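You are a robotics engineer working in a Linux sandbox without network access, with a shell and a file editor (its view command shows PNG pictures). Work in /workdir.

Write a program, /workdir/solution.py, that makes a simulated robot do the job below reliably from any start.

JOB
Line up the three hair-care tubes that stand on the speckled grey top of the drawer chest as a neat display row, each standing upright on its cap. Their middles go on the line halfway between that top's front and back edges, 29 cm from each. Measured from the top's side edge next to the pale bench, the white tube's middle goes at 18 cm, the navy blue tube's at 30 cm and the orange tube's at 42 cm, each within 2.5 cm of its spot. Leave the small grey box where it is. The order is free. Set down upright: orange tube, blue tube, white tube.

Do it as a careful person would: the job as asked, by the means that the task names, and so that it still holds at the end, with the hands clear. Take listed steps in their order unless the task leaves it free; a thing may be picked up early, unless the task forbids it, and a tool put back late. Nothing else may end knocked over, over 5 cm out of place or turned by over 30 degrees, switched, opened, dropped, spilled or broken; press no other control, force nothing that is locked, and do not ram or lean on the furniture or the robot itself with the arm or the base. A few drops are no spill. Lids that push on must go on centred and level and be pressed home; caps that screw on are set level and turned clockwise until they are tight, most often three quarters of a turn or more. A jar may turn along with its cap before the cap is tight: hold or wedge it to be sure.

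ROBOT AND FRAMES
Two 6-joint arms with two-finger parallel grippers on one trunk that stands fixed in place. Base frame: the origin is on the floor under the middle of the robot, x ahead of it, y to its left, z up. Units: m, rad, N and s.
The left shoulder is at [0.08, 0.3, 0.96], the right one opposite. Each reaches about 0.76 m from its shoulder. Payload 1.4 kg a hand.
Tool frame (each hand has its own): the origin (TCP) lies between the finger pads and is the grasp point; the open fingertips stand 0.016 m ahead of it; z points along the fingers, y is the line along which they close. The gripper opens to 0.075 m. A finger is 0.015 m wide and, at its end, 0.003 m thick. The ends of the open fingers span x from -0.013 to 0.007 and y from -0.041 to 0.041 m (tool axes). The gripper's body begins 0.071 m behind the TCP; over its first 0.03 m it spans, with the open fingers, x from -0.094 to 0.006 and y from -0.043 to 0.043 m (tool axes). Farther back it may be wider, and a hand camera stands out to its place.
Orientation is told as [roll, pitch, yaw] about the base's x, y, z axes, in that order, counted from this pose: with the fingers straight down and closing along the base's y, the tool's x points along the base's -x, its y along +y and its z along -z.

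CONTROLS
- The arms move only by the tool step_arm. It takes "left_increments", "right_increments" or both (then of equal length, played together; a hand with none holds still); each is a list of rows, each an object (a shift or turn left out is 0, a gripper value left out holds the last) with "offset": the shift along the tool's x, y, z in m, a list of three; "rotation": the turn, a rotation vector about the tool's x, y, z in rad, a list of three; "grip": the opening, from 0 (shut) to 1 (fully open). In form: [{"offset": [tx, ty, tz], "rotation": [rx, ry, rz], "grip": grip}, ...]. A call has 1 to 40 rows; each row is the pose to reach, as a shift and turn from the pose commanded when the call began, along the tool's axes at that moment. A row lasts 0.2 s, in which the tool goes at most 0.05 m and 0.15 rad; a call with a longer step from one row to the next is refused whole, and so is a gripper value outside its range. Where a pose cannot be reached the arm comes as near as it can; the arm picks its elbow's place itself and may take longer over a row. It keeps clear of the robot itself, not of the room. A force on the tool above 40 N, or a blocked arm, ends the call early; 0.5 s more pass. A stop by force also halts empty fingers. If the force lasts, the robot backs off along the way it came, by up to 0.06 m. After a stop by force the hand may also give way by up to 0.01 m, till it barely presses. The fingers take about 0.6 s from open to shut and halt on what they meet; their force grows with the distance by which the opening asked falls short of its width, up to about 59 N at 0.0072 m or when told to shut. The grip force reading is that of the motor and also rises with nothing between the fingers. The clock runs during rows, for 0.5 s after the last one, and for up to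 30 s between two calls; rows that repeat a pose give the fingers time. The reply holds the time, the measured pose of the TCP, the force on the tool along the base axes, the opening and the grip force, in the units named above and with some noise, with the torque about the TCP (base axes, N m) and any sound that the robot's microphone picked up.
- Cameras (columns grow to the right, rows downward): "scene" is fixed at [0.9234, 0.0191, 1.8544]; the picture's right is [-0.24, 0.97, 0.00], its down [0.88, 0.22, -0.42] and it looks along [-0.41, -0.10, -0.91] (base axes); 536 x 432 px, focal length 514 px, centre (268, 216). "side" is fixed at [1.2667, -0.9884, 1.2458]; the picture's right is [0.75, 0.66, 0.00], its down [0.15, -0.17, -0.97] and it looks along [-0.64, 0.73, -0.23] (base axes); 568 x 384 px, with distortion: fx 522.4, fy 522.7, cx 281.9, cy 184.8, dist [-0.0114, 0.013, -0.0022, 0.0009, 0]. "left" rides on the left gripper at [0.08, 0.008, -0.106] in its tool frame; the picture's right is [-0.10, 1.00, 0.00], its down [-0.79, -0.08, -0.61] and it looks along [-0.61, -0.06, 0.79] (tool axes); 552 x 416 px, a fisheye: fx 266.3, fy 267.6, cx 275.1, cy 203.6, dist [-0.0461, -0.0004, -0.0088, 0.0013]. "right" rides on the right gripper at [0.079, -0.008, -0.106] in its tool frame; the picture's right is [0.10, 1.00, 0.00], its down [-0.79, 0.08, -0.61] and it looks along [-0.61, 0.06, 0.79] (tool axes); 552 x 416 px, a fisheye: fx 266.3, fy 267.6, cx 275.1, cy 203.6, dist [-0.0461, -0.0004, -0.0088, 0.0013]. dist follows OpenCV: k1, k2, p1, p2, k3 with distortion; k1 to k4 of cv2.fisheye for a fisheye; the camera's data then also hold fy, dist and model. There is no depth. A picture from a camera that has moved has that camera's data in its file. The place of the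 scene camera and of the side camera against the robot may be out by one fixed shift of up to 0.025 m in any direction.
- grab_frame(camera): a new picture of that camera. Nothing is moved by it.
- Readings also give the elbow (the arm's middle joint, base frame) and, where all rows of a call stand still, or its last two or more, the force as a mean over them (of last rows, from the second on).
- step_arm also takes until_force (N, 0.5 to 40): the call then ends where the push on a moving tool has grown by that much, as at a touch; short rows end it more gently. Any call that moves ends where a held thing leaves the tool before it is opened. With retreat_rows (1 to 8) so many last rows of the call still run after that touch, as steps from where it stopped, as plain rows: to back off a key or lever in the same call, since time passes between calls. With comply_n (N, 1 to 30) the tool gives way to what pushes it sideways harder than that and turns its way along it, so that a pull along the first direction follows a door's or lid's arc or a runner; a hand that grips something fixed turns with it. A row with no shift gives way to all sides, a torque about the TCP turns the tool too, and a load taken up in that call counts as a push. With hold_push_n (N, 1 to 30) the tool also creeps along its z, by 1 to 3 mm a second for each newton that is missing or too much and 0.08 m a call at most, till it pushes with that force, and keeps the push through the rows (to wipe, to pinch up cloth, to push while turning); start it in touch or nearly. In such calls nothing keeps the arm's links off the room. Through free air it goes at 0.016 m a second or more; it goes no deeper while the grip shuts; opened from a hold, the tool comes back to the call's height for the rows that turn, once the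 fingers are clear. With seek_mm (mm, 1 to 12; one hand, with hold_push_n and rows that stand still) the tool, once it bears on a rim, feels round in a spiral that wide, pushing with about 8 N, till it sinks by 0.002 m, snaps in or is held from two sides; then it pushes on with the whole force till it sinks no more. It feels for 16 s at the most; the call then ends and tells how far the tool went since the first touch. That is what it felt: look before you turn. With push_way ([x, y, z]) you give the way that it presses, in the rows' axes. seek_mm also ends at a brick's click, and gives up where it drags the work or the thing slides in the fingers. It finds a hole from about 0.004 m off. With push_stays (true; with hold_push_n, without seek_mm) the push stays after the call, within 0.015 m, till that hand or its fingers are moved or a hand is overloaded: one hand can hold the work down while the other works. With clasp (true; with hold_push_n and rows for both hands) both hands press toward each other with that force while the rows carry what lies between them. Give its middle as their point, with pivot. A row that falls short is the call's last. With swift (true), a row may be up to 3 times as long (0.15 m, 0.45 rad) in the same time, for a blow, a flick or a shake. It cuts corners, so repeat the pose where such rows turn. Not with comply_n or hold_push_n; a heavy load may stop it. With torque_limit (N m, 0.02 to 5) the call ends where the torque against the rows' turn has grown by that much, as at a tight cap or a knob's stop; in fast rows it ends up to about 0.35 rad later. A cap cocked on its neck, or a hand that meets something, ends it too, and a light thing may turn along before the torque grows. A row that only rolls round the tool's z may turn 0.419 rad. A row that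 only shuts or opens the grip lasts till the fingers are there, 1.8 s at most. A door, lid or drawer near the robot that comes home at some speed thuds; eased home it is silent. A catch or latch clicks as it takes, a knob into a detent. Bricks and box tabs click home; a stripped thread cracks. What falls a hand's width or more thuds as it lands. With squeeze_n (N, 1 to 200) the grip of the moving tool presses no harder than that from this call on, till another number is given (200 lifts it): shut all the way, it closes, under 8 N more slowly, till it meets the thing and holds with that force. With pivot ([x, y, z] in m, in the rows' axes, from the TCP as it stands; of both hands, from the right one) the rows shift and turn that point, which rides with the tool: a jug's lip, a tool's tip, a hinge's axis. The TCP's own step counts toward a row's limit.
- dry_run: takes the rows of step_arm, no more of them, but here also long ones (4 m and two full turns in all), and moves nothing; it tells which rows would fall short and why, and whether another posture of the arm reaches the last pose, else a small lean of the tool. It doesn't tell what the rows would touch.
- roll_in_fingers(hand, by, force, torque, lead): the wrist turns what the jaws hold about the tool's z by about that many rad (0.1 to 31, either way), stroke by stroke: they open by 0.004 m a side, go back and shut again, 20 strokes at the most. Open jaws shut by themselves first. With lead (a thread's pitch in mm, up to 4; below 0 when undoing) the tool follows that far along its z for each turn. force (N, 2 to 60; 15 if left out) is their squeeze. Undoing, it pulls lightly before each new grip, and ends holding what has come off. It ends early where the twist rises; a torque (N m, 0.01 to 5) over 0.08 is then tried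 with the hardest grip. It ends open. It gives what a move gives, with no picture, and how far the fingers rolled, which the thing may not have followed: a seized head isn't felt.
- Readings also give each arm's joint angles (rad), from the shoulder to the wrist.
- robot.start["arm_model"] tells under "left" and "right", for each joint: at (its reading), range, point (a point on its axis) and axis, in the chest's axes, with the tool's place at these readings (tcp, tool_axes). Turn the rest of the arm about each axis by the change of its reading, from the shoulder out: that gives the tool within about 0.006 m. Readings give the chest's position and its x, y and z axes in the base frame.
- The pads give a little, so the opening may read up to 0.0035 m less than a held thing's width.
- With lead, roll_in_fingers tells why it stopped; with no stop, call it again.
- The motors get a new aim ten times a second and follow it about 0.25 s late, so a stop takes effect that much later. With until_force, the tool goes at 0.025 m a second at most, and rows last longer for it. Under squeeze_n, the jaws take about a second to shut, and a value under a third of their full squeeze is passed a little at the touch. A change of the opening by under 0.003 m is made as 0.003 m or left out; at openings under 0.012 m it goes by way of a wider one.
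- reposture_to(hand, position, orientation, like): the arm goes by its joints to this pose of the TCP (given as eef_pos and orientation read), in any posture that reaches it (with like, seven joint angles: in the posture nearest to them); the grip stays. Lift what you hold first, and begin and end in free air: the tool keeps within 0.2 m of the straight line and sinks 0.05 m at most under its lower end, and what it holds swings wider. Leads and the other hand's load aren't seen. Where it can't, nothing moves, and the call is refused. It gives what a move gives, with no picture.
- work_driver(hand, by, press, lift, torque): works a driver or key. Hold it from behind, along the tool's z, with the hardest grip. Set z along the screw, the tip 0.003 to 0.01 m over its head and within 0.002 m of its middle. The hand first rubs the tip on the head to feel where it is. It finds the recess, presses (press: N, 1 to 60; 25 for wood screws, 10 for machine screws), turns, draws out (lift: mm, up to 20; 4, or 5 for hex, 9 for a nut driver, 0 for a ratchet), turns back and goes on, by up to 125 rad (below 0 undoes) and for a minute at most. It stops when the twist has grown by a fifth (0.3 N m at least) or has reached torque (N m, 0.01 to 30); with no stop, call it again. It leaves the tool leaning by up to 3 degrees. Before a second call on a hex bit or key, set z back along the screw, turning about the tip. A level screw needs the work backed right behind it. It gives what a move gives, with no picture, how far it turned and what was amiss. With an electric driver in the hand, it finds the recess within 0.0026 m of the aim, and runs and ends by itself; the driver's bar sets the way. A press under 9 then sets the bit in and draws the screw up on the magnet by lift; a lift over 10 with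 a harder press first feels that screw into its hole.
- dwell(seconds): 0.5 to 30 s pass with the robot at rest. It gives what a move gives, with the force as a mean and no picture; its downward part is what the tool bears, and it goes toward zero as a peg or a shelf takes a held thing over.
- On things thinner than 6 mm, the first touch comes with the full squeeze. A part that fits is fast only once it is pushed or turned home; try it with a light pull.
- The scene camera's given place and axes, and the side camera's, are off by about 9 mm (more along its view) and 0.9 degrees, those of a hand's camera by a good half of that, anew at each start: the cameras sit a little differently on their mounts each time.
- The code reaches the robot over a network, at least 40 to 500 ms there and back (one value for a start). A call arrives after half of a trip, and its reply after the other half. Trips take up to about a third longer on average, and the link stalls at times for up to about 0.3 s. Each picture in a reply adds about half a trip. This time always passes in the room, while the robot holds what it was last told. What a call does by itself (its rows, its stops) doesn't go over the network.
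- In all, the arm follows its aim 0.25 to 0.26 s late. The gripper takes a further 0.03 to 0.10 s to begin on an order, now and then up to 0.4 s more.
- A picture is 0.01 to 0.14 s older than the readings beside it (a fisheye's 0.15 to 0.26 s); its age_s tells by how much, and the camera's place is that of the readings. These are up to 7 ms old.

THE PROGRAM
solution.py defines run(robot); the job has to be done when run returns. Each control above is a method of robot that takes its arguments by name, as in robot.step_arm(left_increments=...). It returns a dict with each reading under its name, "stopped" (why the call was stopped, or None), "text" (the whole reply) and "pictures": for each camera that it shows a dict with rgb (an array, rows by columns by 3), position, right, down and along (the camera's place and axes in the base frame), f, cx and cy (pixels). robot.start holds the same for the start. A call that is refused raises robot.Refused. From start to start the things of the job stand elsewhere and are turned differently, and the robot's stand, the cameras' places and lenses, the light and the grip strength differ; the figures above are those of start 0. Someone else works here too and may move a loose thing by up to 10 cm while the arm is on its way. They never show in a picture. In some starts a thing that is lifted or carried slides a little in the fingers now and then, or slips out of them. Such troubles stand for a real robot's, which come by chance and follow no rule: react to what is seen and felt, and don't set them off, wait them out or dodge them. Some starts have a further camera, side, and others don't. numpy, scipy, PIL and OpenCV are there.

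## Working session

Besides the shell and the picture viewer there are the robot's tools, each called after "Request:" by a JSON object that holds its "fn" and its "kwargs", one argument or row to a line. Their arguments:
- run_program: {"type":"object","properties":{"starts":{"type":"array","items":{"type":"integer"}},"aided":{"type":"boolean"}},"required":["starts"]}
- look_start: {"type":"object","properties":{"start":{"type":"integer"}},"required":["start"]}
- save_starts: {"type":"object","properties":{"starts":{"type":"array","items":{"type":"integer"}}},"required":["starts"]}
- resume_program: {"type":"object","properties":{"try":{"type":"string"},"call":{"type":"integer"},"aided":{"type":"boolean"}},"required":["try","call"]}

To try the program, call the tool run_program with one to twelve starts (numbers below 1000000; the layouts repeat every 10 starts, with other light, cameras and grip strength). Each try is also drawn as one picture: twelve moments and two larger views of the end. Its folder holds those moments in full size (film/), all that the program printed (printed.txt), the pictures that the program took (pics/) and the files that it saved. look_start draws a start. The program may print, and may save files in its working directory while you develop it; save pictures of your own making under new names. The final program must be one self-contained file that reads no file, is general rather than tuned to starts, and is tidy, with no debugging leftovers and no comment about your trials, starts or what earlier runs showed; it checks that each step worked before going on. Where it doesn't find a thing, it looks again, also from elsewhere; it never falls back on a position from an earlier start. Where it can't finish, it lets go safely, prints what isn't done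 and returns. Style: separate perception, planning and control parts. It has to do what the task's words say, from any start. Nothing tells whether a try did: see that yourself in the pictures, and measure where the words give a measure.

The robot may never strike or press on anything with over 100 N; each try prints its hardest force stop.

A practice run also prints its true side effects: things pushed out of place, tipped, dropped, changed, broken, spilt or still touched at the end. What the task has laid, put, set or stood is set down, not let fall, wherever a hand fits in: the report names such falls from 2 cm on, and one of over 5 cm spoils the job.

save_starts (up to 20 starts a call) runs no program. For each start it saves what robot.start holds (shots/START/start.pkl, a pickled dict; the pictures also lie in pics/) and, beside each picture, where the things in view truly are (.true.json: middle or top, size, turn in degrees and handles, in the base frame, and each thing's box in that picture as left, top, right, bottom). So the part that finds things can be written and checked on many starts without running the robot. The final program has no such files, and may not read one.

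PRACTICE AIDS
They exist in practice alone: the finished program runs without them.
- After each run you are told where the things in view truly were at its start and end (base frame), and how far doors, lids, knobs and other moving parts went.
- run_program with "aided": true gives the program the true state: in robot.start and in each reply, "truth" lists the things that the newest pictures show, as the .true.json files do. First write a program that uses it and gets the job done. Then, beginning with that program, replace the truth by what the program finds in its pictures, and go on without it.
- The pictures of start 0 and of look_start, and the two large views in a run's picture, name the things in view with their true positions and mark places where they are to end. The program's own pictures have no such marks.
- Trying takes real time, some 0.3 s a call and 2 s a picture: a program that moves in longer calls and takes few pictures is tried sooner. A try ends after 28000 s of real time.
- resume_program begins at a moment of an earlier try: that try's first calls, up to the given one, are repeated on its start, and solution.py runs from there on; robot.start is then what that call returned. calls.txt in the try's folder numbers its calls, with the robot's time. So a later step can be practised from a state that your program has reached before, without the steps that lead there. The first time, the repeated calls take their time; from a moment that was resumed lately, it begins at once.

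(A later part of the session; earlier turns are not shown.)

Request:
{"fn": "run_program", "kwargs": {
  "starts": [28,21,22,24,25,27,29],
  "aided": true
}}

```text
start 28: the program ran to its end; ended at 164 s after 110 calls; force stops 0; side effects: none; picture: runs/012_start28/film.png
truly, at the start (base frame, m): orange conditioner tube middle [0.5, -0.087, 0.969], turned 110.0 degrees; supply chest worktop top [0.62, 0.02, 0.87], turned 90.0 degrees; navy hair mask tube middle [0.52, 0.043, 0.974], turned 60.0 degrees; white scalp cream tube middle [0.51, -0.227, 0.959], turned 130.0 degrees; scalp cream flip lid middle [0.51, -0.227, 0.873], turned to -0.0 degrees (shut 0.0, open 150.0); conditioner flip lid middle [0.5, -0.087, 0.873], turned to -0.0 degrees (shut 0.0, open 150.0); hair mask flip lid middle [0.52, 0.043, 0.873], turned to -0.0 degrees (shut 0.0, open 150.0); top supply chest drawer middle [0.686, 0.02, 0.744], slid to 0.0 (shut 0.0, open 0.445)
truly, at the end (base frame, m): orange conditioner tube middle [0.622, -0.099, 0.969], turned 94.0 degrees; supply chest worktop top [0.62, 0.02, 0.87], turned 90.0 degrees; navy hair mask tube middle [0.623, 0.013, 0.974], turned 52.0 degrees; white scalp cream tube middle [0.619, 0.142, 0.959], turned 157.0 degrees
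truly, parts that move: scalp cream flip lid turns from 0 (shut) to 150 (open) degrees: -0 at the start, -0 to -0 on the way, -0 at the end; conditioner flip lid turns from 0 (shut) to 150 (open) degrees: -0 at the start, -0 to -0 on the way, -0 at the end; hair mask flip lid turns from 0 (shut) to 150 (open) degrees: -0 at the start, -0 to -0 on the way, -0 at the end; top supply chest drawer slides from 0 (shut) to 445 (open) mm: 0 at the start, 0 to 0 on the way, 0 at the end

start 21: the program ran to its end; ended at 137 s after 111 calls; force stops 0; side effects: none; picture: runs/012_start21/film.png
truly, at the start (base frame, m): orange conditioner tube middle [0.5, -0.094, 0.969], turned 110.0 degrees; supply chest worktop top [0.62, -0.03, 0.87], turned 90.0 degrees; navy hair mask tube middle [0.52, 0.036, 0.974], turned 60.0 degrees; white scalp cream tube middle [0.51, -0.234, 0.959], turned 130.0 degrees; scalp cream flip lid middle [0.51, -0.234, 0.873], turned to -0.0 degrees (shut 0.0, open 150.0); conditioner flip lid middle [0.5, -0.094, 0.873], turned to -0.0 degrees (shut 0.0, open 150.0); hair mask flip lid middle [0.52, 0.036, 0.873], turned to -0.0 degrees (shut 0.0, open 150.0)
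truly, at the end (base frame, m): orange conditioner tube middle [0.618, -0.151, 0.969], turned 78.0 degrees; supply chest worktop top [0.62, -0.03, 0.87], turned 90.0 degrees; navy hair mask tube middle [0.622, -0.031, 0.974], turned 60.0 degrees; white scalp cream tube middle [0.617, 0.093, 0.959], turned 146.0 degrees
truly, parts that move: scalp cream flip lid turns from 0 (shut) to 150 (open) degrees: -0 at the start, -0 to -0 on the way, -0 at the end; conditioner flip lid turns from 0 (shut) to 150 (open) degrees: -0 at the start, -0 to -0 on the way, -0 at the end; hair mask flip lid turns from 0 (shut) to 150 (open) degrees: -0 at the start, -0 to -0 on the way, -0 at the end; top supply chest drawer slides from 0 (shut) to 445 (open) mm: 0 at the start, 0 to 0 on the way, 0 at the end; second supply chest drawer slides from 0 (shut) to 445 (open) mm: 0 at the start, 0 to 0 on the way, 0 at the end

start 22: the program ran to its end; ended at 222 s after 146 calls; force stops 0; side effects: none; picture: runs/012_start22/film.png
truly, at the start (base frame, m): orange conditioner tube middle [0.55, 0.134, 0.969], turned 110.0 degrees; supply chest worktop top [0.67, 0.02, 0.87], turned 90.0 degrees; navy hair mask tube middle [0.57, 0.264, 0.974], turned 60.0 degrees; white scalp cream tube middle [0.56, -0.006, 0.959], turned 130.0 degrees; hair mask flip lid middle [0.57, 0.264, 0.873], turned to -0.0 degrees (shut 0.0, open 150.0); conditioner flip lid middle [0.55, 0.134, 0.873], turned to -0.0 degrees (shut 0.0, open 150.0); scalp cream flip lid middle [0.56, -0.006, 0.873], turned to -0.0 degrees (shut 0.0, open 150.0)
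truly, at the end (base frame, m): orange conditioner tube middle [0.667, -0.094, 0.969], turned 94.0 degrees; supply chest worktop top [0.67, 0.02, 0.87], turned 90.0 degrees; navy hair mask tube middle [0.672, 0.016, 0.974], turned 58.0 degrees; white scalp cream tube middle [0.668, 0.138, 0.959], turned 162.0 degrees
truly, parts that move: hair mask flip lid turns from 0 (shut) to 150 (open) degrees: -0 at the start, -0 to -0 on the way, -0 at the end; conditioner flip lid turns from 0 (shut) to 150 (open) degrees: -0 at the start, -0 to -0 on the way, -0 at the end; scalp cream flip lid turns from 0 (shut) to 150 (open) degrees: -0 at the start, -0 to -0 on the way, -0 at the end; top supply chest drawer slides from 0 (shut) to 445 (open) mm: 0 at the start, 0 to 0 on the way, 0 at the end; second supply chest drawer slides from 0 (shut) to 445 (open) mm: 0 at the start, 0 to 0 on the way, 0 at the end
Setback: the box thing is not where it was.

start 24: the program ran to its end; ended at 139 s after 103 calls; force stops 0; side effects: none; picture: runs/012_start24/film.png
truly, at the start (base frame, m): orange conditioner tube middle [0.5, -0.038, 0.969], turned 110.0 degrees; supply chest worktop top [0.62, 0.02, 0.87], turned 90.0 degrees; navy hair mask tube middle [0.52, 0.092, 0.974], turned 60.0 degrees; white scalp cream tube middle [0.51, -0.178, 0.959], turned 130.0 degrees; scalp cream flip lid middle [0.51, -0.178, 0.873], turned to -0.0 degrees (shut 0.0, open 150.0); hair mask flip lid middle [0.52, 0.092, 0.873], turned to -0.0 degrees (shut 0.0, open 150.0); conditioner flip lid middle [0.5, -0.038, 0.873], turned to -0.0 degrees (shut 0.0, open 150.0)
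truly, at the end (base frame, m): orange conditioner tube middle [0.616, -0.104, 0.969], turned 103.0 degrees; supply chest worktop top [0.62, 0.02, 0.87], turned 90.0 degrees; navy hair mask tube middle [0.621, 0.02, 0.974], turned 55.0 degrees; white scalp cream tube middle [0.614, 0.135, 0.959], turned 147.0 degrees; scalp cream flip lid middle [0.615, 0.135, 0.873], turned to -0.0 degrees (shut 0.0, open 150.0)
truly, parts that move: scalp cream flip lid turns from 0 (shut) to 150 (open) degrees: -0 at the start, -0 to -0 on the way, -0 at the end; hair mask flip lid turns from 0 (shut) to 150 (open) degrees: -0 at the start, -0 to -0 on the way, -0 at the end; conditioner flip lid turns from 0 (shut) to 150 (open) degrees: -0 at the start, -0 to -0 on the way, -0 at the end; top supply chest drawer slides from 0 (shut) to 445 (open) mm: 0 at the start, 0 to 0 on the way, 0 at the end; second supply chest drawer slides from 0 (shut) to 445 (open) mm: 0 at the start, 0 to 0 on the way, 0 at the end

start 25: the program ran to its end; ended at 139 s after 105 calls; force stops 0; side effects: none; picture: runs/012_start25/film.png
truly, at the start (base frame, m): orange conditioner tube middle [0.432, 0.02, 0.969], turned 110.0 degrees; supply chest worktop top [0.62, 0.02, 0.87], turned 90.0 degrees; navy hair mask tube middle [0.452, 0.15, 0.974], turned 60.0 degrees; white scalp cream tube middle [0.442, -0.12, 0.959], turned 130.0 degrees; hair mask flip lid middle [0.452, 0.15, 0.873], turned to -0.0 degrees (shut 0.0, open 150.0); scalp cream flip lid middle [0.442, -0.12, 0.873], turned to -0.0 degrees (shut 0.0, open 150.0); conditioner flip lid middle [0.432, 0.02, 0.873], turned to -0.0 degrees (shut 0.0, open 150.0)
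truly, at the end (base frame, m): orange conditioner tube middle [0.614, -0.095, 0.969], turned 87.0 degrees; supply chest worktop top [0.62, 0.02, 0.87], turned 90.0 degrees; navy hair mask tube middle [0.619, 0.019, 0.974], turned 51.0 degrees; white scalp cream tube middle [0.621, 0.143, 0.959], turned 151.0 degrees
truly, parts that move: hair mask flip lid turns from 0 (shut) to 150 (open) degrees: -0 at the start, -0 to -0 on the way, -0 at the end; scalp cream flip lid turns from 0 (shut) to 150 (open) degrees: -0 at the start, -0 to -0 on the way, -0 at the end; conditioner flip lid turns from 0 (shut) to 150 (open) degrees: -0 at the start, -0 to -0 on the way, -0 at the end; top supply chest drawer slides from 0 (shut) to 445 (open) mm: 0 at the start, 0 to 0 on the way, 0 at the end

start 27: the program ran to its end; ended at 207 s after 134 calls; force stops 0; side effects: none; picture: runs/012_start27/film.png
truly, at the start (base frame, m): orange conditioner tube middle [0.5, 0.13, 0.969], turned 110.0 degrees; supply chest worktop top [0.62, 0.02, 0.87], turned 90.0 degrees; navy hair mask tube middle [0.52, 0.26, 0.974], turned 60.0 degrees; white scalp cream tube middle [0.51, -0.01, 0.959], turned 130.0 degrees; hair mask flip lid middle [0.52, 0.26, 0.873], turned to -0.0 degrees (shut 0.0, open 150.0); conditioner flip lid middle [0.5, 0.13, 0.873], turned to -0.0 degrees (shut 0.0, open 150.0); scalp cream flip lid middle [0.51, -0.01, 0.873], turned to -0.0 degrees (shut 0.0, open 150.0)
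truly, at the end (base frame, m): orange conditioner tube middle [0.621, -0.104, 0.969], turned 122.0 degrees; supply chest worktop top [0.62, 0.02, 0.87], turned 90.0 degrees; navy hair mask tube middle [0.627, 0.015, 0.974], turned 58.0 degrees; white scalp cream tube middle [0.627, 0.138, 0.959], turned 162.0 degrees
truly, parts that move: hair mask flip lid turns from 0 (shut) to 150 (open) degrees: -0 at the start, -0 to -0 on the way, -0 at the end; conditioner flip lid turns from 0 (shut) to 150 (open) degrees: -0 at the start, -0 to -0 on the way, -0 at the end; scalp cream flip lid turns from 0 (shut) to 150 (open) degrees: -0 at the start, -0 to -0 on the way, -0 at the end; top supply chest drawer slides from 0 (shut) to 445 (open) mm: 0 at the start, 0 to 0 on the way, 0 at the end; second supply chest drawer slides from 0 (shut) to 445 (open) mm: 0 at the start, 0 to 0 on the way, 0 at the end

start 29: the program ran to its end; ended at 131 s after 99 calls; force stops 0; side effects: none; picture: runs/012_start29/film.png
truly, at the start (base frame, m): orange conditioner tube middle [0.55, 0.012, 0.969], turned 110.0 degrees; supply chest worktop top [0.67, 0.07, 0.87], turned 90.0 degrees; navy hair mask tube middle [0.57, 0.142, 0.974], turned 60.0 degrees; white scalp cream tube middle [0.56, -0.128, 0.959], turned 130.0 degrees; scalp cream flip lid middle [0.56, -0.128, 0.873], turned to -0.0 degrees (shut 0.0, open 150.0); hair mask flip lid middle [0.57, 0.142, 0.873], turned to -0.0 degrees (shut 0.0, open 150.0); conditioner flip lid middle [0.55, 0.012, 0.873], turned to -0.0 degrees (shut 0.0, open 150.0)
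truly, at the end (base frame, m): orange conditioner tube middle [0.672, -0.058, 0.969], turned 94.0 degrees; supply chest worktop top [0.67, 0.07, 0.87], turned 90.0 degrees; navy hair mask tube middle [0.675, 0.069, 0.974], turned 60.0 degrees; white scalp cream tube middle [0.675, 0.189, 0.959], turned 142.0 degrees
truly, parts that move: scalp cream flip lid turns from 0 (shut) to 150 (open) degrees: -0 at the start, -0 to -0 on the way, -0 at the end; hair mask flip lid turns from 0 (shut) to 150 (open) degrees: -0 at the start, -0 to -0 on the way, -0 at the end; conditioner flip lid turns from 0 (shut) to 150 (open) degrees: -0 at the start, -0 to -0 on the way, -0 at the end; top supply chest drawer slides from 0 (shut) to 445 (open) mm: 0 at the start, 0 to 0 on the way, 0 at the end; second supply chest drawer slides from 0 (shut) to 445 (open) mm: 0 at the start, 0 to 0 on the way, 0 at the end
```

```bash
cd /workdir; ls; ls runs | tail -30; wc -l src/*.py dev/core.py
```

```text
build.sh
dev
montage.py
pics
runs
shots
solution.py
src
start0
007_start9
008_start10
008_start11
008_start12
008_start13
008_start14
008_start15
008_start16
008_start17
008_start18
008_start19
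009_start20
009_start23
009_start26
010_start20
010_start21
010_start22
010_start24
010_start25
010_start27
010_start28
010_start29
011_start20
012_start21
012_start22
012_start24
012_start25
012_start27
012_start28
012_start29
   171 src/a_head.py
    72 src/b1_camera.py
    95 src/b2_top.py
   172 src/b3_tube.py
    70 src/b4_close.py
    65 src/b5_eyes.py
   291 src/c_plan.py
   323 src/d_control.py
  1259 dev/core.py
  2518 total
```

```bash
cd /workdir; cat src/a_head.py src/c_plan.py
```

```text
"""Line up the three hair-care tubes on the drawer chest's top.

Perception fits models of the top and of the tubes to the pictures, planning picks the order, the hand and
a clear way for each move, and control carries the moves out and checks them.
"""
from contextlib import suppress
from dataclasses import dataclass, replace

import cv2
import numpy as np
from scipy.spatial.transform import Rotation

# ----------------------------------------------------------------------------------------------------------
# The job and its things (m, rad, N)
# ----------------------------------------------------------------------------------------------------------

TOP_HEIGHT, TOP_DEPTH, TOP_WIDTH = 0.87, 0.58, 0.60
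SPOT_FROM_BENCH_EDGE = {"orange": 0.42, "navy": 0.30, "white": 0.18}
TOLERANCE = 0.025
SIDES = ("left", "right")
CAP_RADIUS, BAND_HEIGHT = 0.022, 0.040
GRIP_HEIGHT = 0.09          # above the cap's end, just over a tube's centre of mass
BOX_SIZE = np.array([0.066, 0.040, 0.128])

# Red, green and blue, each relative to the grey of the top.
COLOURS = {"orange": (1.42, 0.72, 0.36), "navy": (0.40, 0.45, 0.66), "white": (1.32, 1.37, 1.34),
           "bottle green": (0.30, 0.46, 0.36), "salmon": (1.12, 0.74, 0.68), "brown": (0.48, 0.35, 0.28),
           "green": (0.54, 0.88, 0.54), "cream": (1.36, 1.28, 1.11), "ivory": (1.20, 1.18, 1.17),
           "mint": (1.12, 1.26, 1.10), "blue grey": (0.92, 0.98, 1.04)}


@dataclass(frozen=True)
class Make:
    """A tube's size, and the colours of its parts."""
    length: float
    crimp: float
    cap: str
    band: str
    body: str
    label: str

    def section(self, height):
        """Half the width along the crimp and half the thickness, at heights above the cap's end."""
        part = np.clip((height - 0.022) / (self.length - 0.030), 0, 1)
        return CAP_RADIUS + part * (self.crimp / 2 - CAP_RADIUS), 0.001 + (CAP_RADIUS - 0.001) * (1 - part**2.3)

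    def surface(self, height, angle):
        wide, thick = self.section(height)
        return np.stack(np.broadcast_arrays(wide * np.cos(angle), thick * np.sin(angle), height), -1)


MAKES = {"orange": Make(0.19, 0.067, "bottle green", "bottle green", "orange", "cream"),
         "navy": Make(0.20, 0.070, "salmon", "salmon", "navy", "ivory"),
         "white": Make(0.17, 0.066, "brown", "green", "white", "mint")}

# ----------------------------------------------------------------------------------------------------------
# Geometry
# ----------------------------------------------------------------------------------------------------------

UP = np.array([0.0, 0.0, 1.0])
FINGERS_DOWN = np.diag([-1.0, 1.0, -1.0])


def turn(vector):
    """Rotation matrices for rotation vectors of any leading shape."""
    vector = np.asarray(vector, float)
    return Rotation.from_rotvec(vector.reshape(-1, 3)).as_matrix().reshape(vector.shape + (3,))


def turn_vector(matrix):
    return Rotation.from_matrix(matrix).as_rotvec()


def about_z(angle):
    return turn(np.asarray(angle, float)[..., None] * UP)


def direction(heading):
    heading = np.asarray(heading, float)
    return np.stack([np.cos(heading), np.sin(heading), np.zeros_like(heading)], -1)


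def unit(vector):
    return vector / np.maximum(np.linalg.norm(vector, axis=-1, keepdims=True), 1e-12)


def bearing(vector):
    return np.arctan2(vector[..., 1], vector[..., 0])


def swing(start, end):
    """The shortest turn from one unit vector to another, as a rotation vector."""
    axis = np.cross(start, end)
    return unit(axis) * np.arctan2(np.linalg.norm(axis), start @ end)


def flat_distance(a, b):
    return float(np.hypot(a[0] - b[0], a[1] - b[1]))


@dataclass(frozen=True)
class Pose:
    """A place, and axes as the columns of a matrix."""
    place: np.ndarray
    axes: np.ndarray

    def __matmul__(self, other):
        return Pose(self.place + self.axes @ other.place, self.axes @ other.axes)

    def inverse(self):
        return Pose(-self.axes.T @ self.place, self.axes.T)

    def shifted(self, shift):
        return Pose(self.place + shift, self.axes)

    def apply(self, points):
        return np.asarray(points) @ self.axes.T + self.place

    def toward(self, other, part):
        return Pose(self.place + part * (other.place - self.place),
                    turn(part * turn_vector(other.axes @ self.axes.T)) @ self.axes)

    @property
    def tilt(self):
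        return float(np.arccos(np.clip(self.axes[2, 2], -1, 1)))


def tool_pose(reply, side):
    axes = Rotation.from_euler("xyz", reply[f"{side}_orientation"]).as_matrix() @ FINGERS_DOWN
    return Pose(np.array(reply[f"{side}_eef_pos"]), axes)


def is_standing(thing):
    """A thing's pose has its origin under its foot and z along its length; a tube's x runs along its crimp."""
    return thing.tilt < 0.35


def upright(tube):
    """A tube set plumb about the place where it is gripped."""
    return Pose(tube.apply(GRIP_HEIGHT * UP) - GRIP_HEIGHT * UP, about_z(bearing(tube.axes[:, 0])))


@dataclass(frozen=True)
class Layout:
    """The top (y toward the pale bench), the things on it by name, and those of them that the last look showed."""
    top: Pose
    things: dict
    seen: frozenset = frozenset()

    def spot(self, name):
        return self.top.apply([0.0, TOP_WIDTH / 2 - SPOT_FROM_BENCH_EDGE[name], 0.0])

    def miss(self, name):
        return flat_distance(self.things[name].place, self.spot(name))

    def standing_tubes(self):
        return [name for name in MAKES if name in self.things and is_standing(self.things[name])]

    def inset(self, points):
        """How far points lie inside the top's edges."""
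        local = np.abs(self.top.inverse().apply(points))
        return np.minimum(TOP_DEPTH / 2 - local[..., 0], TOP_WIDTH / 2 - local[..., 1])

    def with_thing(self, name, pose):
        return replace(self, things={**self.things, name: pose})

    def without(self, name):
        return replace(self, things={other: pose for other, pose in self.things.items() if other != name})

    def shifted(self, shift):
        return Layout(self.top.shifted(shift), {name: pose.shifted(shift) for name, pose in self.things.items()}, self.seen)

# ----------------------------------------------------------------------------------------------------------
# Planning
# ----------------------------------------------------------------------------------------------------------

SLANT = np.radians(70)      # of the fingers from straight down: keeps the hand's body behind a tube's crimp
STAND_OFF = 0.11
LIFT = 0.015                # a tube is carried this low, so that it cannot fall far
TRAVEL_HEIGHT = TOP_HEIGHT + 0.305      # the hand camera then clears the tallest tube
TRAVEL_RADIUS = 0.55
HEADINGS = np.radians(np.arange(-80, 81, 8.0))
MOVE_COST = 3.0

# The open hand as balls in the tool frame: x, y, z, radius.
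HAND_BALLS = np.array(
    [(x, side * y, z, radius) for side in (-1, 1) for x, y, z, radius in (
        (-0.003, 0.038, 0.008, 0.009), (-0.008, 0.036, -0.020, 0.015), (-0.010, 0.044, -0.055, 0.019),
        (-0.055, 0.044, -0.058, 0.019), (-0.018, 0.024, -0.088, 0.026), (-0.070, 0.024, -0.088, 0.026))]
    + [(-0.044, 0, -0.125, 0.034), (-0.044, 0, -0.170, 0.038), (-0.100, 0, -0.166, 0.035),
       (0.035, 0, -0.112, 0.014), (0.082, 0, -0.112, 0.022)])
FOREARM_RADIUS = 0.036


def hand_axes(heading, slant=SLANT):
    """The tool's axes with the fingers pointing toward a heading and closing level."""
    return about_z(heading) @ turn([0.0, -slant, 0.0]) @ FINGERS_DOWN


def heading_of(tool):
    return bearing(np.cross(tool.axes[:, 1], UP))


class Arm:
    """An arm's links: a turning base, three joints that pitch in one plane, and a wrist that yaws and rolls."""

    def __init__(self, start, side):
        model = start["arm_model"][side]
        chest = Pose(np.array(start["chest position"]), np.array(start["chest axes"]).T)
        joints = [index for index, axis in enumerate(model["axis"]) if any(axis)]
        point = chest.apply(np.array(model["point"])[joints])
        axis = np.array(model["axis"])[joints] @ chest.axes.T
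        tool = chest @ Pose(np.array(model["tcp"]), np.array(model["tool_axes"]).T)
        centre = point[4] + axis[4] * ((point[5] - point[4]) @ axis[4])
        self.base = point[0] * [1, 1, 0]
        outward = unit((point[3] - self.base) * [1, 1, 0])
        chain = np.array([[(p - self.base) @ outward, p[2]] for p in (*point[1:4], centre)])
        links = np.diff(chain, axis=0)
        self.shoulder, self.lengths = chain[0], np.linalg.norm(links, axis=1)
        self.wrist = tool.inverse().apply(centre)
        ranges = np.array(model["range"])[joints]
        bends = np.diff(np.r_[0.0, np.arctan2(links[:, 0], links[:, 1] + 1e-9) % (2 * np.pi)])
        bends = (bends + np.pi) % (2 * np.pi) - np.pi
        pitch_ranges = ranges[1:4] + (bends - np.array(model["at"])[joints][1:4])[:, None]
        self.ranges = np.vstack([pitch_ranges, ranges[4:] - ranges[4:].mean(1, keepdims=True)])

    def solve(self, place, axes):
        """For tool poses: the balls that fill hand and forearm, and the slack left in reach and joints (m)."""
        centre = place + axes @ self.wrist
        reach = (centre - self.base) * [1, 1, 0]
        outward = unit(reach)
        across = np.cross(UP, outward)
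        fingers = axes[..., 2]
        last = np.arctan2((fingers * outward).sum(-1), fingers[..., 2]) % (2 * np.pi)
        upper, fore, short = self.lengths
        far = np.linalg.norm(reach, axis=-1) - short * np.sin(last) - self.shoulder[0]
        high = centre[..., 2] - short * np.cos(last) - self.shoulder[1]
        span = np.hypot(far, high)
        first = np.arctan2(far, high) - np.arccos(np.clip((upper**2 + span**2 - fore**2) / (2 * upper * span), -1, 1))
        second = np.arctan2(far - upper * np.sin(first), high - upper * np.cos(first))
        unrolled = np.cross(across, np.sin(last)[..., None] * outward + np.cos(last)[..., None] * UP)
        angles = np.stack([first, second - first, last - second, np.arcsin(np.clip((fingers * across).sum(-1), -1, 1)),
                           np.arccos(np.clip((axes[..., 0] * unrolled).sum(-1), -1, 1))], -1)
        play = np.minimum(angles - self.ranges[:, 0], self.ranges[:, 1] - angles).min(-1)
        back = fore * np.array([0.0, 0.25, 0.5])
        out = (self.shoulder[0] + far)[..., None] - back * np.sin(second)[..., None]
        height = (self.shoulder[1] + high)[..., None] - back * np.cos(second)[..., None]
        forearm = self.base + out[..., None] * outward[..., None, :] + height[..., None] * UP
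        hand = place[..., None, :] + HAND_BALLS[:, :3] @ np.swapaxes(axes, -1, -2)
        return np.concatenate([hand, forearm], -2), np.minimum(upper + fore - span, 0.35 * play)

    def overhead(self, place):
        """Where the tool travels above a place: clear of the tubes and within reach."""
        reach = (place - self.base) * [1, 1, 0]
        radius = np.linalg.norm(reach, axis=-1, keepdims=True)
        return self.base + reach * np.minimum(1.0, TRAVEL_RADIUS / radius) + TRAVEL_HEIGHT * UP

    @property
    def rest(self):
        return Pose(self.base + [0.27, 0.0, TRAVEL_HEIGHT], hand_axes(0.0))


BALL_RADII = np.r_[HAND_BALLS[:, 3], [FOREARM_RADIUS] * 3]


def posts_of(name, pose):
    """A thing as upright posts (x, y, radius, top) that enclose it."""
    if name not in MAKES:
        tops, radii = pose.apply([(x * BOX_SIZE[0], 0, BOX_SIZE[2]) for x in (-0.25, 0.25)]), [0.65 * BOX_SIZE[1]] * 2
    elif is_standing(pose):
        wing, length = MAKES[name].crimp / 2 - 0.012, MAKES[name].length
        tops, radii = pose.apply([(x, 0, length) for x in (-wing, 0, wing)]), [0.012, CAP_RADIUS, 0.012]
    else:
        tops = pose.apply(np.linspace(0.015, MAKES[name].length - 0.015, 5)[:, None] * UP) + CAP_RADIUS * UP
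        radii = np.linspace(CAP_RADIUS, MAKES[name].crimp / 2, 5) + 0.003
    return np.c_[tops[:, :2], radii, tops[:, 2]]


def clearance(centres, radii, posts):
    """The least gap between a set of balls and the posts, for each set."""
    gap = np.full(centres.shape[:-1], np.inf)
    for x, y, radius, top in posts:
        beside = np.hypot(centres[..., 0] - x, centres[..., 1] - y) - radius
        above = centres[..., 2] - top
        gap = np.minimum(gap, np.where(above > 0, np.hypot(np.maximum(beside, 0), above), beside))
    return (gap - radii).min(-1)


def strain(gap, slack):
    """The cost of passing things closely or of working at the end of the arm's range."""
    cost = 4 * np.maximum(0, 0.04 / np.maximum(gap, 0.003) - 1)**1.5 + 8 * np.maximum(0, 1 - slack / 0.035)**2
    return np.where((gap < 0.003) | (slack < 0.004), np.inf, cost)


@dataclass(frozen=True)
class Move:
    """One hand takes one standing tube along a path of (x, y, heading), low over the top."""
    name: str
    side: str
    path: np.ndarray
    cost: float

    def waypoints(self):
        """The path beyond its start, in short stages."""
        for start, end in zip(self.path, self.path[1:]):
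            count = int(np.hypot(flat_distance(start, end), 0.12 * (end[2] - start[2])) / 0.07) + 1
            yield from np.linspace(start, end, count + 1)[1:]

    def tube_at(self, point, start):
        """Where a tube stands if it is set down at a point of the path."""
        return Pose(np.r_[point[:2], TOP_HEIGHT], about_z(point[2] - self.path[0, 2]) @ start.axes)

    def outcome(self, layout):
        return layout.with_thing(self.name, self.tube_at(self.path[-1], layout.things[self.name]))


def total_cost(moves):
    return sum(move.cost for move in moves)


def outcome(layout, moves):
    for move in moves:
        layout = move.outcome(layout)
    return layout


def open_places(layout, spacing):
    """A grid of places well inside the top, from the robot's edge to just beyond the row."""
    grid = np.mgrid[-TOP_DEPTH / 2 + 0.065:0.05:spacing, -TOP_WIDTH / 2 + 0.06:TOP_WIDTH / 2 - 0.055:spacing]
    places = np.c_[grid.reshape(2, -1).T, np.zeros(grid[0].size)]
    facing = 1 if layout.top.axes[0, 0] > 0 else -1
    return layout.top.apply(places * [facing, 1, 1])


class Planner:
    def __init__(self, arms):
        self.arms = arms

    def posts(self, layout, name, side):
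        """All that a hand has to keep clear of while it handles the named tube."""
        robot = [(*self.arms[side].base[:2], 0.06, TOP_HEIGHT + 0.1)]
        robot += [(*arm.rest.place[:2] - [0.06, 0], 0.08, TOP_HEIGHT + 0.6) for other, arm in self.arms.items() if other != side]
        return np.vstack([robot, *(posts_of(*item) for item in layout.without(name).things.items())])

    def lane(self, side, foot, headings):
        """Balls and slack on the way between a grip, its stand-off and the travel height, per heading."""
        arm = self.arms[side]
        grip = foot + GRIP_HEIGHT * UP
        stand_off = grip - STAND_OFF * direction(headings)
        above = arm.overhead(stand_off)
        places = np.concatenate([np.linspace(grip, stand_off, 5), np.linspace(stand_off, above, 4)[1:]])
        return arm.solve(places, hand_axes(headings))

    def best_lanes(self, side, foot, posts):
        balls, slack = self.lane(side, foot, HEADINGS)
        askew = HEADINGS - bearing(foot - self.arms[side].base)
        costs = strain(clearance(balls, BALL_RADII, posts).min(0), slack.min(0)) + askew**2
        order = [k for k in np.argsort(costs)[:3] if np.isfinite(costs[k])]
        return HEADINGS[order], costs[order]

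    def sweep(self, side, start, end):
        """The tube's foot, the arm's balls and its slack along straight legs between (x, y, heading)s."""
        way = np.linspace(start, end, 10)
        feet = way * [1, 1, 0] + (TOP_HEIGHT + LIFT / 2) * UP
        return (feet, *self.arms[side].solve(feet + GRIP_HEIGHT * UP, hand_axes(way[..., 2])))

    def legs(self, side, foot, lanes, corners, posts):
        """For each corner, the best of the lanes at a place to start or end a straight leg with, and its cost."""
        headings, costs = lanes
        ends = np.c_[np.tile(foot[:2], (len(headings), 1)), headings][:, None]
        feet, balls, slack = self.sweep(side, ends, corners)
        gap = np.minimum(clearance(balls, BALL_RADII, posts), clearance(feet[..., None, :], 0.03, posts))
        way = corners - ends
        costs = (costs[:, None] + strain(gap.min(0), slack.min(0)) / 2
                 + 3 * np.linalg.norm(way[..., :2], axis=-1) + 0.3 * np.abs(way[..., 2]))
        return ends[costs.argmin(0), 0], costs.min(0)

    def carry(self, layout, name, side, end, grip_heading=None):
        """The cheapest move of a tube to a place with one hand, straight or round one corner; None if it has none."""
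        start = layout.things[name].place
        posts = self.posts(layout, name, side)
        takes = self.best_lanes(side, start, posts) if grip_heading is None else (np.array([grip_heading]), np.zeros(1))
        leaves = self.best_lanes(side, end, posts)
        if not len(takes[0]) or not len(leaves[0]):
            return None
        best = None
        for places in (start + end)[None] / 2, open_places(layout, 0.05):
            radial = bearing(places - self.arms[side].base)
            corners = np.vstack([np.c_[places[:, :2], radial + askew] for askew in np.radians([-32, -16, 0, 16, 32])])
            firsts, first_costs = self.legs(side, start, takes, corners, posts)
            lasts, last_costs = self.legs(side, end, leaves, corners, posts)
            costs = MOVE_COST + first_costs + last_costs
            k = int(costs.argmin())
            if costs[k] < (best.cost if best else np.inf):
                best = Move(name, side, np.array([firsts[k], corners[k], lasts[k]]), float(costs[k]))
            if best and best.cost < MOVE_COST + takes[1][0] + leaves[1][0] + 3 * flat_distance(start, end) + 0.4:
                break
        return best

    def move_to(self, layout, name, end):
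        moves = [self.carry(layout, name, side, end) for side in self.arms]
        return min(filter(None, moves), key=lambda move: move.cost, default=None)

    def in_order(self, layout, names, known):
        """Straight to their spots: as many of the named tubes as can go there, in the cheapest order."""
        plans = [[]]
        for name in names:
            key = (name, frozenset(names))
            if key not in known:
                known[key] = self.move_to(layout, name, layout.spot(name))
            if known[key]:
                rest = [other for other in names if other != name]
                plans.append([known[key]] + self.in_order(known[key].outcome(layout), rest, known))
        return min(plans, key=lambda moves: (-len(moves), total_cost(moves)))

    def swept_balls(self, moves):
        """Centres and radii of all that the hand and its tube pass through in these moves."""
        parts = [np.zeros((0, 4))]
        for move in moves:
            feet, balls, _ = self.sweep(move.side, move.path[:-1], move.path[1:])
            lanes = [self.lane(move.side, np.r_[x, y, TOP_HEIGHT], np.array([heading]))[0] for x, y, heading in move.path[::2]]
            for centres, radii in [(feet, 0.035)] + [(group, BALL_RADII) for group in (balls, *lanes)]:
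                parts.append(np.c_[centres.reshape(-1, 3), np.broadcast_to(radii, centres.shape[:-1]).ravel()])
        swept = np.vstack(parts)
        return swept[:, :3], swept[:, 3]

    def with_parking(self, layout, names, parked):
        """Plans that park one tube out of the way, bring the others to their spots, and the parked one last."""
        without = layout.without(parked)
        between = self.in_order(without, [name for name in names if name != parked], {})
        centres, radii = self.swept_balls(between)
        after = outcome(without, between)
        tube, spot = layout.things[parked], layout.spot(parked)
        options = []
        for place in open_places(layout, 0.05):
            gap = clearance(centres, radii, [(*place[:2], 0.033, TOP_HEIGHT + MAKES[parked].length)]) if between else np.inf
            lanes = [min((cost for side in self.arms
                          for cost in self.best_lanes(side, place, self.posts(state, parked, side))[1]), default=np.inf)
                     for state in (layout, after)]
            near_edge = 40 * max(0.0, 0.1 - layout.inset(place))
            extra = float(strain(gap, np.inf)) + near_edge
            detour = flat_distance(tube.place, place) + flat_distance(place, spot)
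            if np.isfinite(extra + sum(lanes)) and flat_distance(tube.place, place) > 0.04:
                options.append((extra + sum(lanes) + 3 * detour, extra, place))
        for _, extra, place in sorted(options, key=lambda option: option[0])[:8]:
            aside = self.move_to(layout, parked, place)
            back = aside and self.move_to(after.with_thing(parked, aside.outcome(layout).things[parked]), parked, spot)
            if back:
                yield [replace(aside, cost=aside.cost + extra), *between, back]

    def next_move(self, layout, names):
        """The first move of the best plan for the named standing tubes, or None."""
        def rank(moves):
            return len(set(names) - {move.name for move in moves}), total_cost(moves)

        plans = [self.in_order(layout, names, {})]
        if rank(plans[0]) > (0, (len(names) + 1) * (MOVE_COST + 1)):
            for parked in layout.standing_tubes():
                plans.extend(self.with_parking(layout, names, parked))
        moves = min(plans, key=rank)
        return moves[0] if moves else None
```

```bash
cd /workdir; cat src/d*.py
```

```text
# ----------------------------------------------------------------------------------------------------------
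# Control
# ----------------------------------------------------------------------------------------------------------

SQUEEZE = 25.0
OPEN_WIDTH, HELD_WIDTH = 0.075, (0.018, 0.069)
HEADROOM = 0.015            # kept at the stand-off until the hand's camera has shown the hand's true height
LAST_LOOK = 0.042           # short of the tube's axis: the fingertips cannot touch it yet
GOOD_MISS = 0.015
MAX_SCENE_SHIFT = 0.075
MAX_ROUNDS = 24

# Leads are a shift and a turn in the arm's upright plane: outward, to the left, up.
FREE_LEAD = np.array([0.0, 0.0, 0.008, 0.0, 0.0, 0.0])
LOAD_LEAD = np.array([0.006, 0.0, 0.024, 0.0, -0.06, 0.0])
MAX_LEAD = np.array([0.04, 0.03, 0.06, 0.15, 0.18, 0.15])
IN_PLANE = np.array([1.0, 0.0, 1.0, 0.0, 1.0, 0.0])

# How far a tube may be from its guessed pose: a shift and a turn, each ahead, to the left and up.
DOUBT_FROM_SCENE = (0.02, 0.02, 0.015, 0.05, 0.03, 0.1)
DOUBT_NEARER = (0.007, 0.007, 0.007, 0.05, 0.03, 0.08)
DOUBT_GRIPPED = (0.005, 0.004, 0.005, 0.05, 0.03, 0.35)
DOUBT_CARRIED = (0.001, 0.001, 0.01, 0.02, 0.08, 0.1)
MAX_RIGHTING = 0.14         # of a tube that has tipped in the fingers: more would bring the camera down on the top


class Setback(Exception):
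    """A step did not work out; the hand is cleared, and the job goes on from a fresh look."""


class Hand:
    """One arm's motion. Its aim leads the wanted pose by as much as the soft joints give way."""

    def __init__(self, robot, side, arm):
        self.robot, self.side, self.arm = robot, side, arm
        self.read(robot.start)
        self.aim = self.want = self.pose
        self.lead = FREE_LEAD
        self.way_out = self.pose.shifted(0.06 * UP)
        self.set_down = None

    def read(self, reply):
        self.pose, self.width = tool_pose(reply, self.side), reply[f"{self.side}_width"]

    @property
    def holds(self):
        return HELD_WIDTH[0] < self.width < HELD_WIDTH[1]

    @property
    def is_open(self):
        return self.width > OPEN_WIDTH - 0.002

    def plane(self, place):
        return about_z(bearing(place - self.arm.base))

    def error(self):
        """What is missing to the wanted pose, as a lead."""
        plane = self.plane(self.want.place)
        return np.r_[(self.want.place - self.pose.place) @ plane, turn_vector(self.want.axes @ self.pose.axes.T) @ plane]

    def trim(self, gain):
        self.lead = np.clip(self.lead + gain * self.error(), -MAX_LEAD, MAX_LEAD)

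    def play(self, aims, grips=(), **options):
        """Sends aims as the rows of one call."""
        steps = [self.aim.inverse() @ aim for aim in aims]
        rows = [{"offset": step.place.tolist(), "rotation": turn_vector(step.axes).tolist()} for step in steps]
        for row, grip in zip(rows, grips):
            row["grip"] = float(grip)
        try:
            reply = self.robot.step_arm(**{f"{self.side}_increments": rows}, **options)
        except self.robot.Refused as refusal:
            raise Setback(f"a move of the {self.side} hand was refused: {refusal}") from refusal
        self.read(reply)
        self.aim = aims[-1]
        if reply["stopped"]:
            self.give_up(f"was stopped: {reply['stopped']}")

    def give_up(self, reason):
        """The commanded pose is no longer known, so the aim starts anew from where the hand is."""
        self.aim = self.want = self.pose
        self.lead = FREE_LEAD
        raise Setback(f"the {self.side} hand {reason}")

    def glide(self, want, step):
        """Moves to a pose on a straight line, by at most a step in each row."""
        plane = self.plane(want.place)
        first, last = self.aim, Pose(want.place + plane @ self.lead[:3], turn(plane @ self.lead[3:]) @ want.axes)
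        angle = np.linalg.norm(turn_vector(last.axes @ first.axes.T))
        count = int(max(np.linalg.norm(last.place - first.place) / step, angle / min(4 * step, 0.14))) + 1
        aims = [first.toward(last, (k + 1) / count) for k in range(count)]
        for k in range(0, count, 40):
            self.play(aims[k:k + 40])
        self.want = want
        error = self.error()
        if np.linalg.norm(error[:3]) > 0.05 or np.linalg.norm(error[3:]) > 0.25:
            self.give_up("did not get where it was sent")

    def settle(self, within):
        """Trims the lead until the hand is where it is wanted."""
        for _ in range(3):
            error = self.error()
            if np.linalg.norm(error[:3]) < within and np.linalg.norm(error[3:]) < 8 * within:
                return
            self.trim(0.8)
            self.glide(self.want, step=0.01)

    def travel(self, want):
        """Moves through free air. Ending far off there means that the aim was not the commanded pose."""
        self.lead = FREE_LEAD
        self.glide(want, step=0.035)
        if np.linalg.norm(self.error()[:3]) > 0.016:
            self.aim = self.pose
            self.glide(want, step=0.02)

    def shut(self):
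        self.play([self.aim], [0.0], squeeze_n=SQUEEZE)

    def open(self):
        self.play([self.aim] * 4, np.linspace(np.clip(self.width / OPEN_WIDTH, 0, 1), 1, 4))

    def let_go(self):
        """Lowers what the hand has lifted onto the top, lets the top take its weight, and opens."""
        if self.set_down and self.holds:
            want, free_lead = self.set_down
            self.set_down = None
            self.glide(want.shifted(LIFT * UP), step=0.012)
            self.settle(0.004)
            want = want.shifted(-0.003 * UP)
            self.glide(want, step=0.007)
            self.lead = free_lead * IN_PLANE + self.lead * (1 - IN_PLANE)
            self.glide(want, step=0.007)
        self.set_down = None
        if not self.is_open:
            self.open()

    def clear(self):
        """Lets go, backs off and rises above all things."""
        self.let_go()
        if self.way_out:
            self.glide(self.way_out, step=0.016)
            self.way_out = None
        if self.want.place[2] < TRAVEL_HEIGHT - 0.02:
            self.travel(Pose(self.arm.overhead(self.want.place), hand_axes(heading_of(self.want))))

    @property
    def rests(self):
        return np.allclose(self.want.place, self.arm.rest.place) and np.allclose(self.want.axes, self.arm.rest.axes)

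    def rest(self):
        if not self.rests:
            self.travel(self.arm.rest)


def grip_pose(tube, heading, back=0.0):
    """The tool's pose square to a tube's axis, this far short of gripping it."""
    lean = turn(swing(UP, tube.axes[:, 2]))
    return Pose(tube.place + lean @ (GRIP_HEIGHT * UP - back * direction(heading)), lean @ hand_axes(heading))


def backed_off(tool):
    return tool.shifted(HEADROOM * UP - STAND_OFF * direction(heading_of(tool)))


class Job:
    def __init__(self, robot):
        arms = {side: Arm(robot.start, side) for side in SIDES}
        self.hands = {side: Hand(robot, side, arm) for side, arm in arms.items()}
        self.planner, self.eyes = Planner(arms), Eyes(robot)
        self.layout = None

    def rest_hands(self):
        for hand in self.hands.values():
            hand.rest()

    def look(self):
        """Renews the layout. What does not show is looked for with the hands at rest, then with their cameras."""
        if self.layout is None:
            self.rest_hands()
            self.layout = self.eyes.find_top()
        if self.layout is None:
            raise Setback("the top's edges do not show")
        self.layout = self.eyes.survey(self.layout)
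        if not self.layout.seen >= MAKES.keys():
            self.rest_hands()
            self.layout = self.eyes.survey(self.layout)
        for hand in self.hands.values():
            if not self.layout.seen >= MAKES.keys():
                place = hand.arm.rest.place
                hand.travel(Pose(place, hand_axes(bearing(self.layout.top.place - place), slant=0.5)))
                self.layout = self.eyes.fill_in(self.layout, hand.side)
                hand.rest()

    def check_unmoved(self, held=None):
        fresh = self.eyes.survey(self.layout, held)
        for name in fresh.seen:
            known = self.layout.things.get(name)
            if known is None or flat_distance(fresh.things[name].place, known.place) > 0.02:
                self.layout = fresh
                raise Setback(f"the {name} thing is not where it was")

    def sight(self, hand, name, guess, doubt):
        """Where a tube is in the terms of a hand's own readings, from that hand's camera."""
        picture, hand.pose = self.eyes.close_up(hand.side, name, self.layout.top, hand.is_open)
        match = (picture.fit_either_face if doubt is DOUBT_FROM_SCENE else picture.fit)(guess, doubt)
        if match.likeness < 0.72:
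            raise Setback(f"the {name} tube is not in front of the {hand.side} hand")
        return match.pose

    def approach(self, hand, move):
        """Brings the open hand down behind a tube; gives the tube as sighted, and the move made true to it."""
        name, heading = move.name, move.path[0, 2]
        planned = self.layout.things[name]
        stand_off = backed_off(grip_pose(planned, heading))
        hand.travel(Pose(hand.arm.overhead(stand_off.place), stand_off.axes))
        self.check_unmoved()
        hand.glide(stand_off, step=0.025)
        self.check_unmoved()
        tube = self.sight(hand, name, planned, DOUBT_FROM_SCENE)
        shift = (upright(tube).place - planned.place) * [1, 1, 0]
        if np.linalg.norm((self.eyes.scene_shift + shift)[:2]) > MAX_SCENE_SHIFT:
            raise Setback(f"the cameras disagree about the {name} tube")
        self.layout = self.eyes.register(self.layout, shift)
        move = self.planner.carry(self.layout, name, hand.side, np.r_[move.path[-1, :2], TOP_HEIGHT] + shift, heading)
        if move is None:
            raise Setback(f"the {name} tube has no clear way from here")
        return tube, move

    def take(self, hand, move, tube):
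        """Closes in on a tube, looking and lining up anew at each stage, and grips it."""
        heading = move.path[0, 2]
        for back in LAST_LOOK, 0.0:
            hand.way_out = backed_off(grip_pose(tube, heading))
            hand.glide(grip_pose(tube, heading, back), step=0.014)
            hand.trim(0.4 * IN_PLANE)
            tube = self.sight(hand, move.name, upright(tube), DOUBT_NEARER)
            hand.glide(grip_pose(tube, heading, back), step=0.01)
            hand.settle(0.004)
        hand.shut()
        if not hand.holds:
            raise Setback(f"the fingers missed the {move.name} tube")
        return tube

    def seat(self, hand, name, first):
        """How a tube sits in the fingers now, given how it sat at first. Its twist does not matter."""
        seen = self.sight(hand, name, hand.pose @ first, DOUBT_CARRIED)
        seen = hand.pose.inverse() @ seen
        tipped = np.clip(swing(first.axes[:, 2], seen.axes[:, 2]), -MAX_RIGHTING, MAX_RIGHTING)
        return Pose(seen.place, turn(tipped) @ first.axes)

    def carry(self, hand, move, tube):
        """Carries the gripped tube low along the move's path and sets it down, allowing for slides in the fingers."""
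        start = self.sight(hand, move.name, upright(tube), DOUBT_GRIPPED)
        first, free_lead, width = hand.pose.inverse() @ start, hand.lead, hand.width

        def hover(point, seat):
            change = point - move.path[0]
            low = Pose(start.place + np.r_[change[:2], 0.0], about_z(change[2]) @ start.axes) @ seat.inverse()
            hand.glide(low.shifted(LIFT * UP), step=0.015)
            hand.set_down, hand.way_out = (low, free_lead), backed_off(low)
            self.layout = self.layout.with_thing(move.name, move.tube_at(point, standing))
            if not hand.holds:
                raise Setback(f"the {move.name} tube slipped out")

        standing, seat = self.layout.things[move.name], first
        hand.lead = LOAD_LEAD
        hover(move.path[0], seat)
        if hand.error()[2] > LIFT / 3:
            hand.settle(0.005)
        self.check_unmoved(held=move.name)
        for point in move.waypoints():
            if abs(hand.width - width) > 0.001:
                seat, width = self.seat(hand, move.name, first), hand.width
            hover(point, seat)
            hand.trim(0.6 * IN_PLANE)
        hover(move.path[-1], self.seat(hand, move.name, first))
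        hand.let_go()

    def step(self):
        """Makes the next move, if any is left to make."""
        for hand in self.hands.values():
            hand.clear()
        self.look()
        names = [name for name in self.layout.standing_tubes() if name in self.layout.seen and self.layout.miss(name) > GOOD_MISS]
        move = self.planner.next_move(self.layout, names) if names else None
        if move is None:
            was_resting = all(hand.rests for hand in self.hands.values())
            self.rest_hands()
            return not was_resting
        for side, hand in self.hands.items():
            if side != move.side:
                hand.rest()
        hand = self.hands[move.side]
        tube, move = self.approach(hand, move)
        self.carry(hand, move, self.take(hand, move, tube))
        return True

    def report(self):
        for name in MAKES:
            if self.layout is None or name not in self.layout.seen:
                print(f"Not done: the {name} tube was not found.")
            elif name not in self.layout.standing_tubes():
                print(f"Not done: the {name} tube is not standing.")
            else:
                miss = self.layout.miss(name)
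                print(f"{'Done' if miss < TOLERANCE else 'Not done'}: the {name} tube stands {1000 * miss:.0f} mm from its spot.")

    def do(self):
        for _ in range(MAX_ROUNDS):
            try:
                if not self.step():
                    break
            except Setback as setback:
                print(f"Setback: {setback}.")
        for hand in self.hands.values():
            with suppress(Setback):
                hand.clear()
        self.report()


def run(robot):
    Job(robot).do()
```

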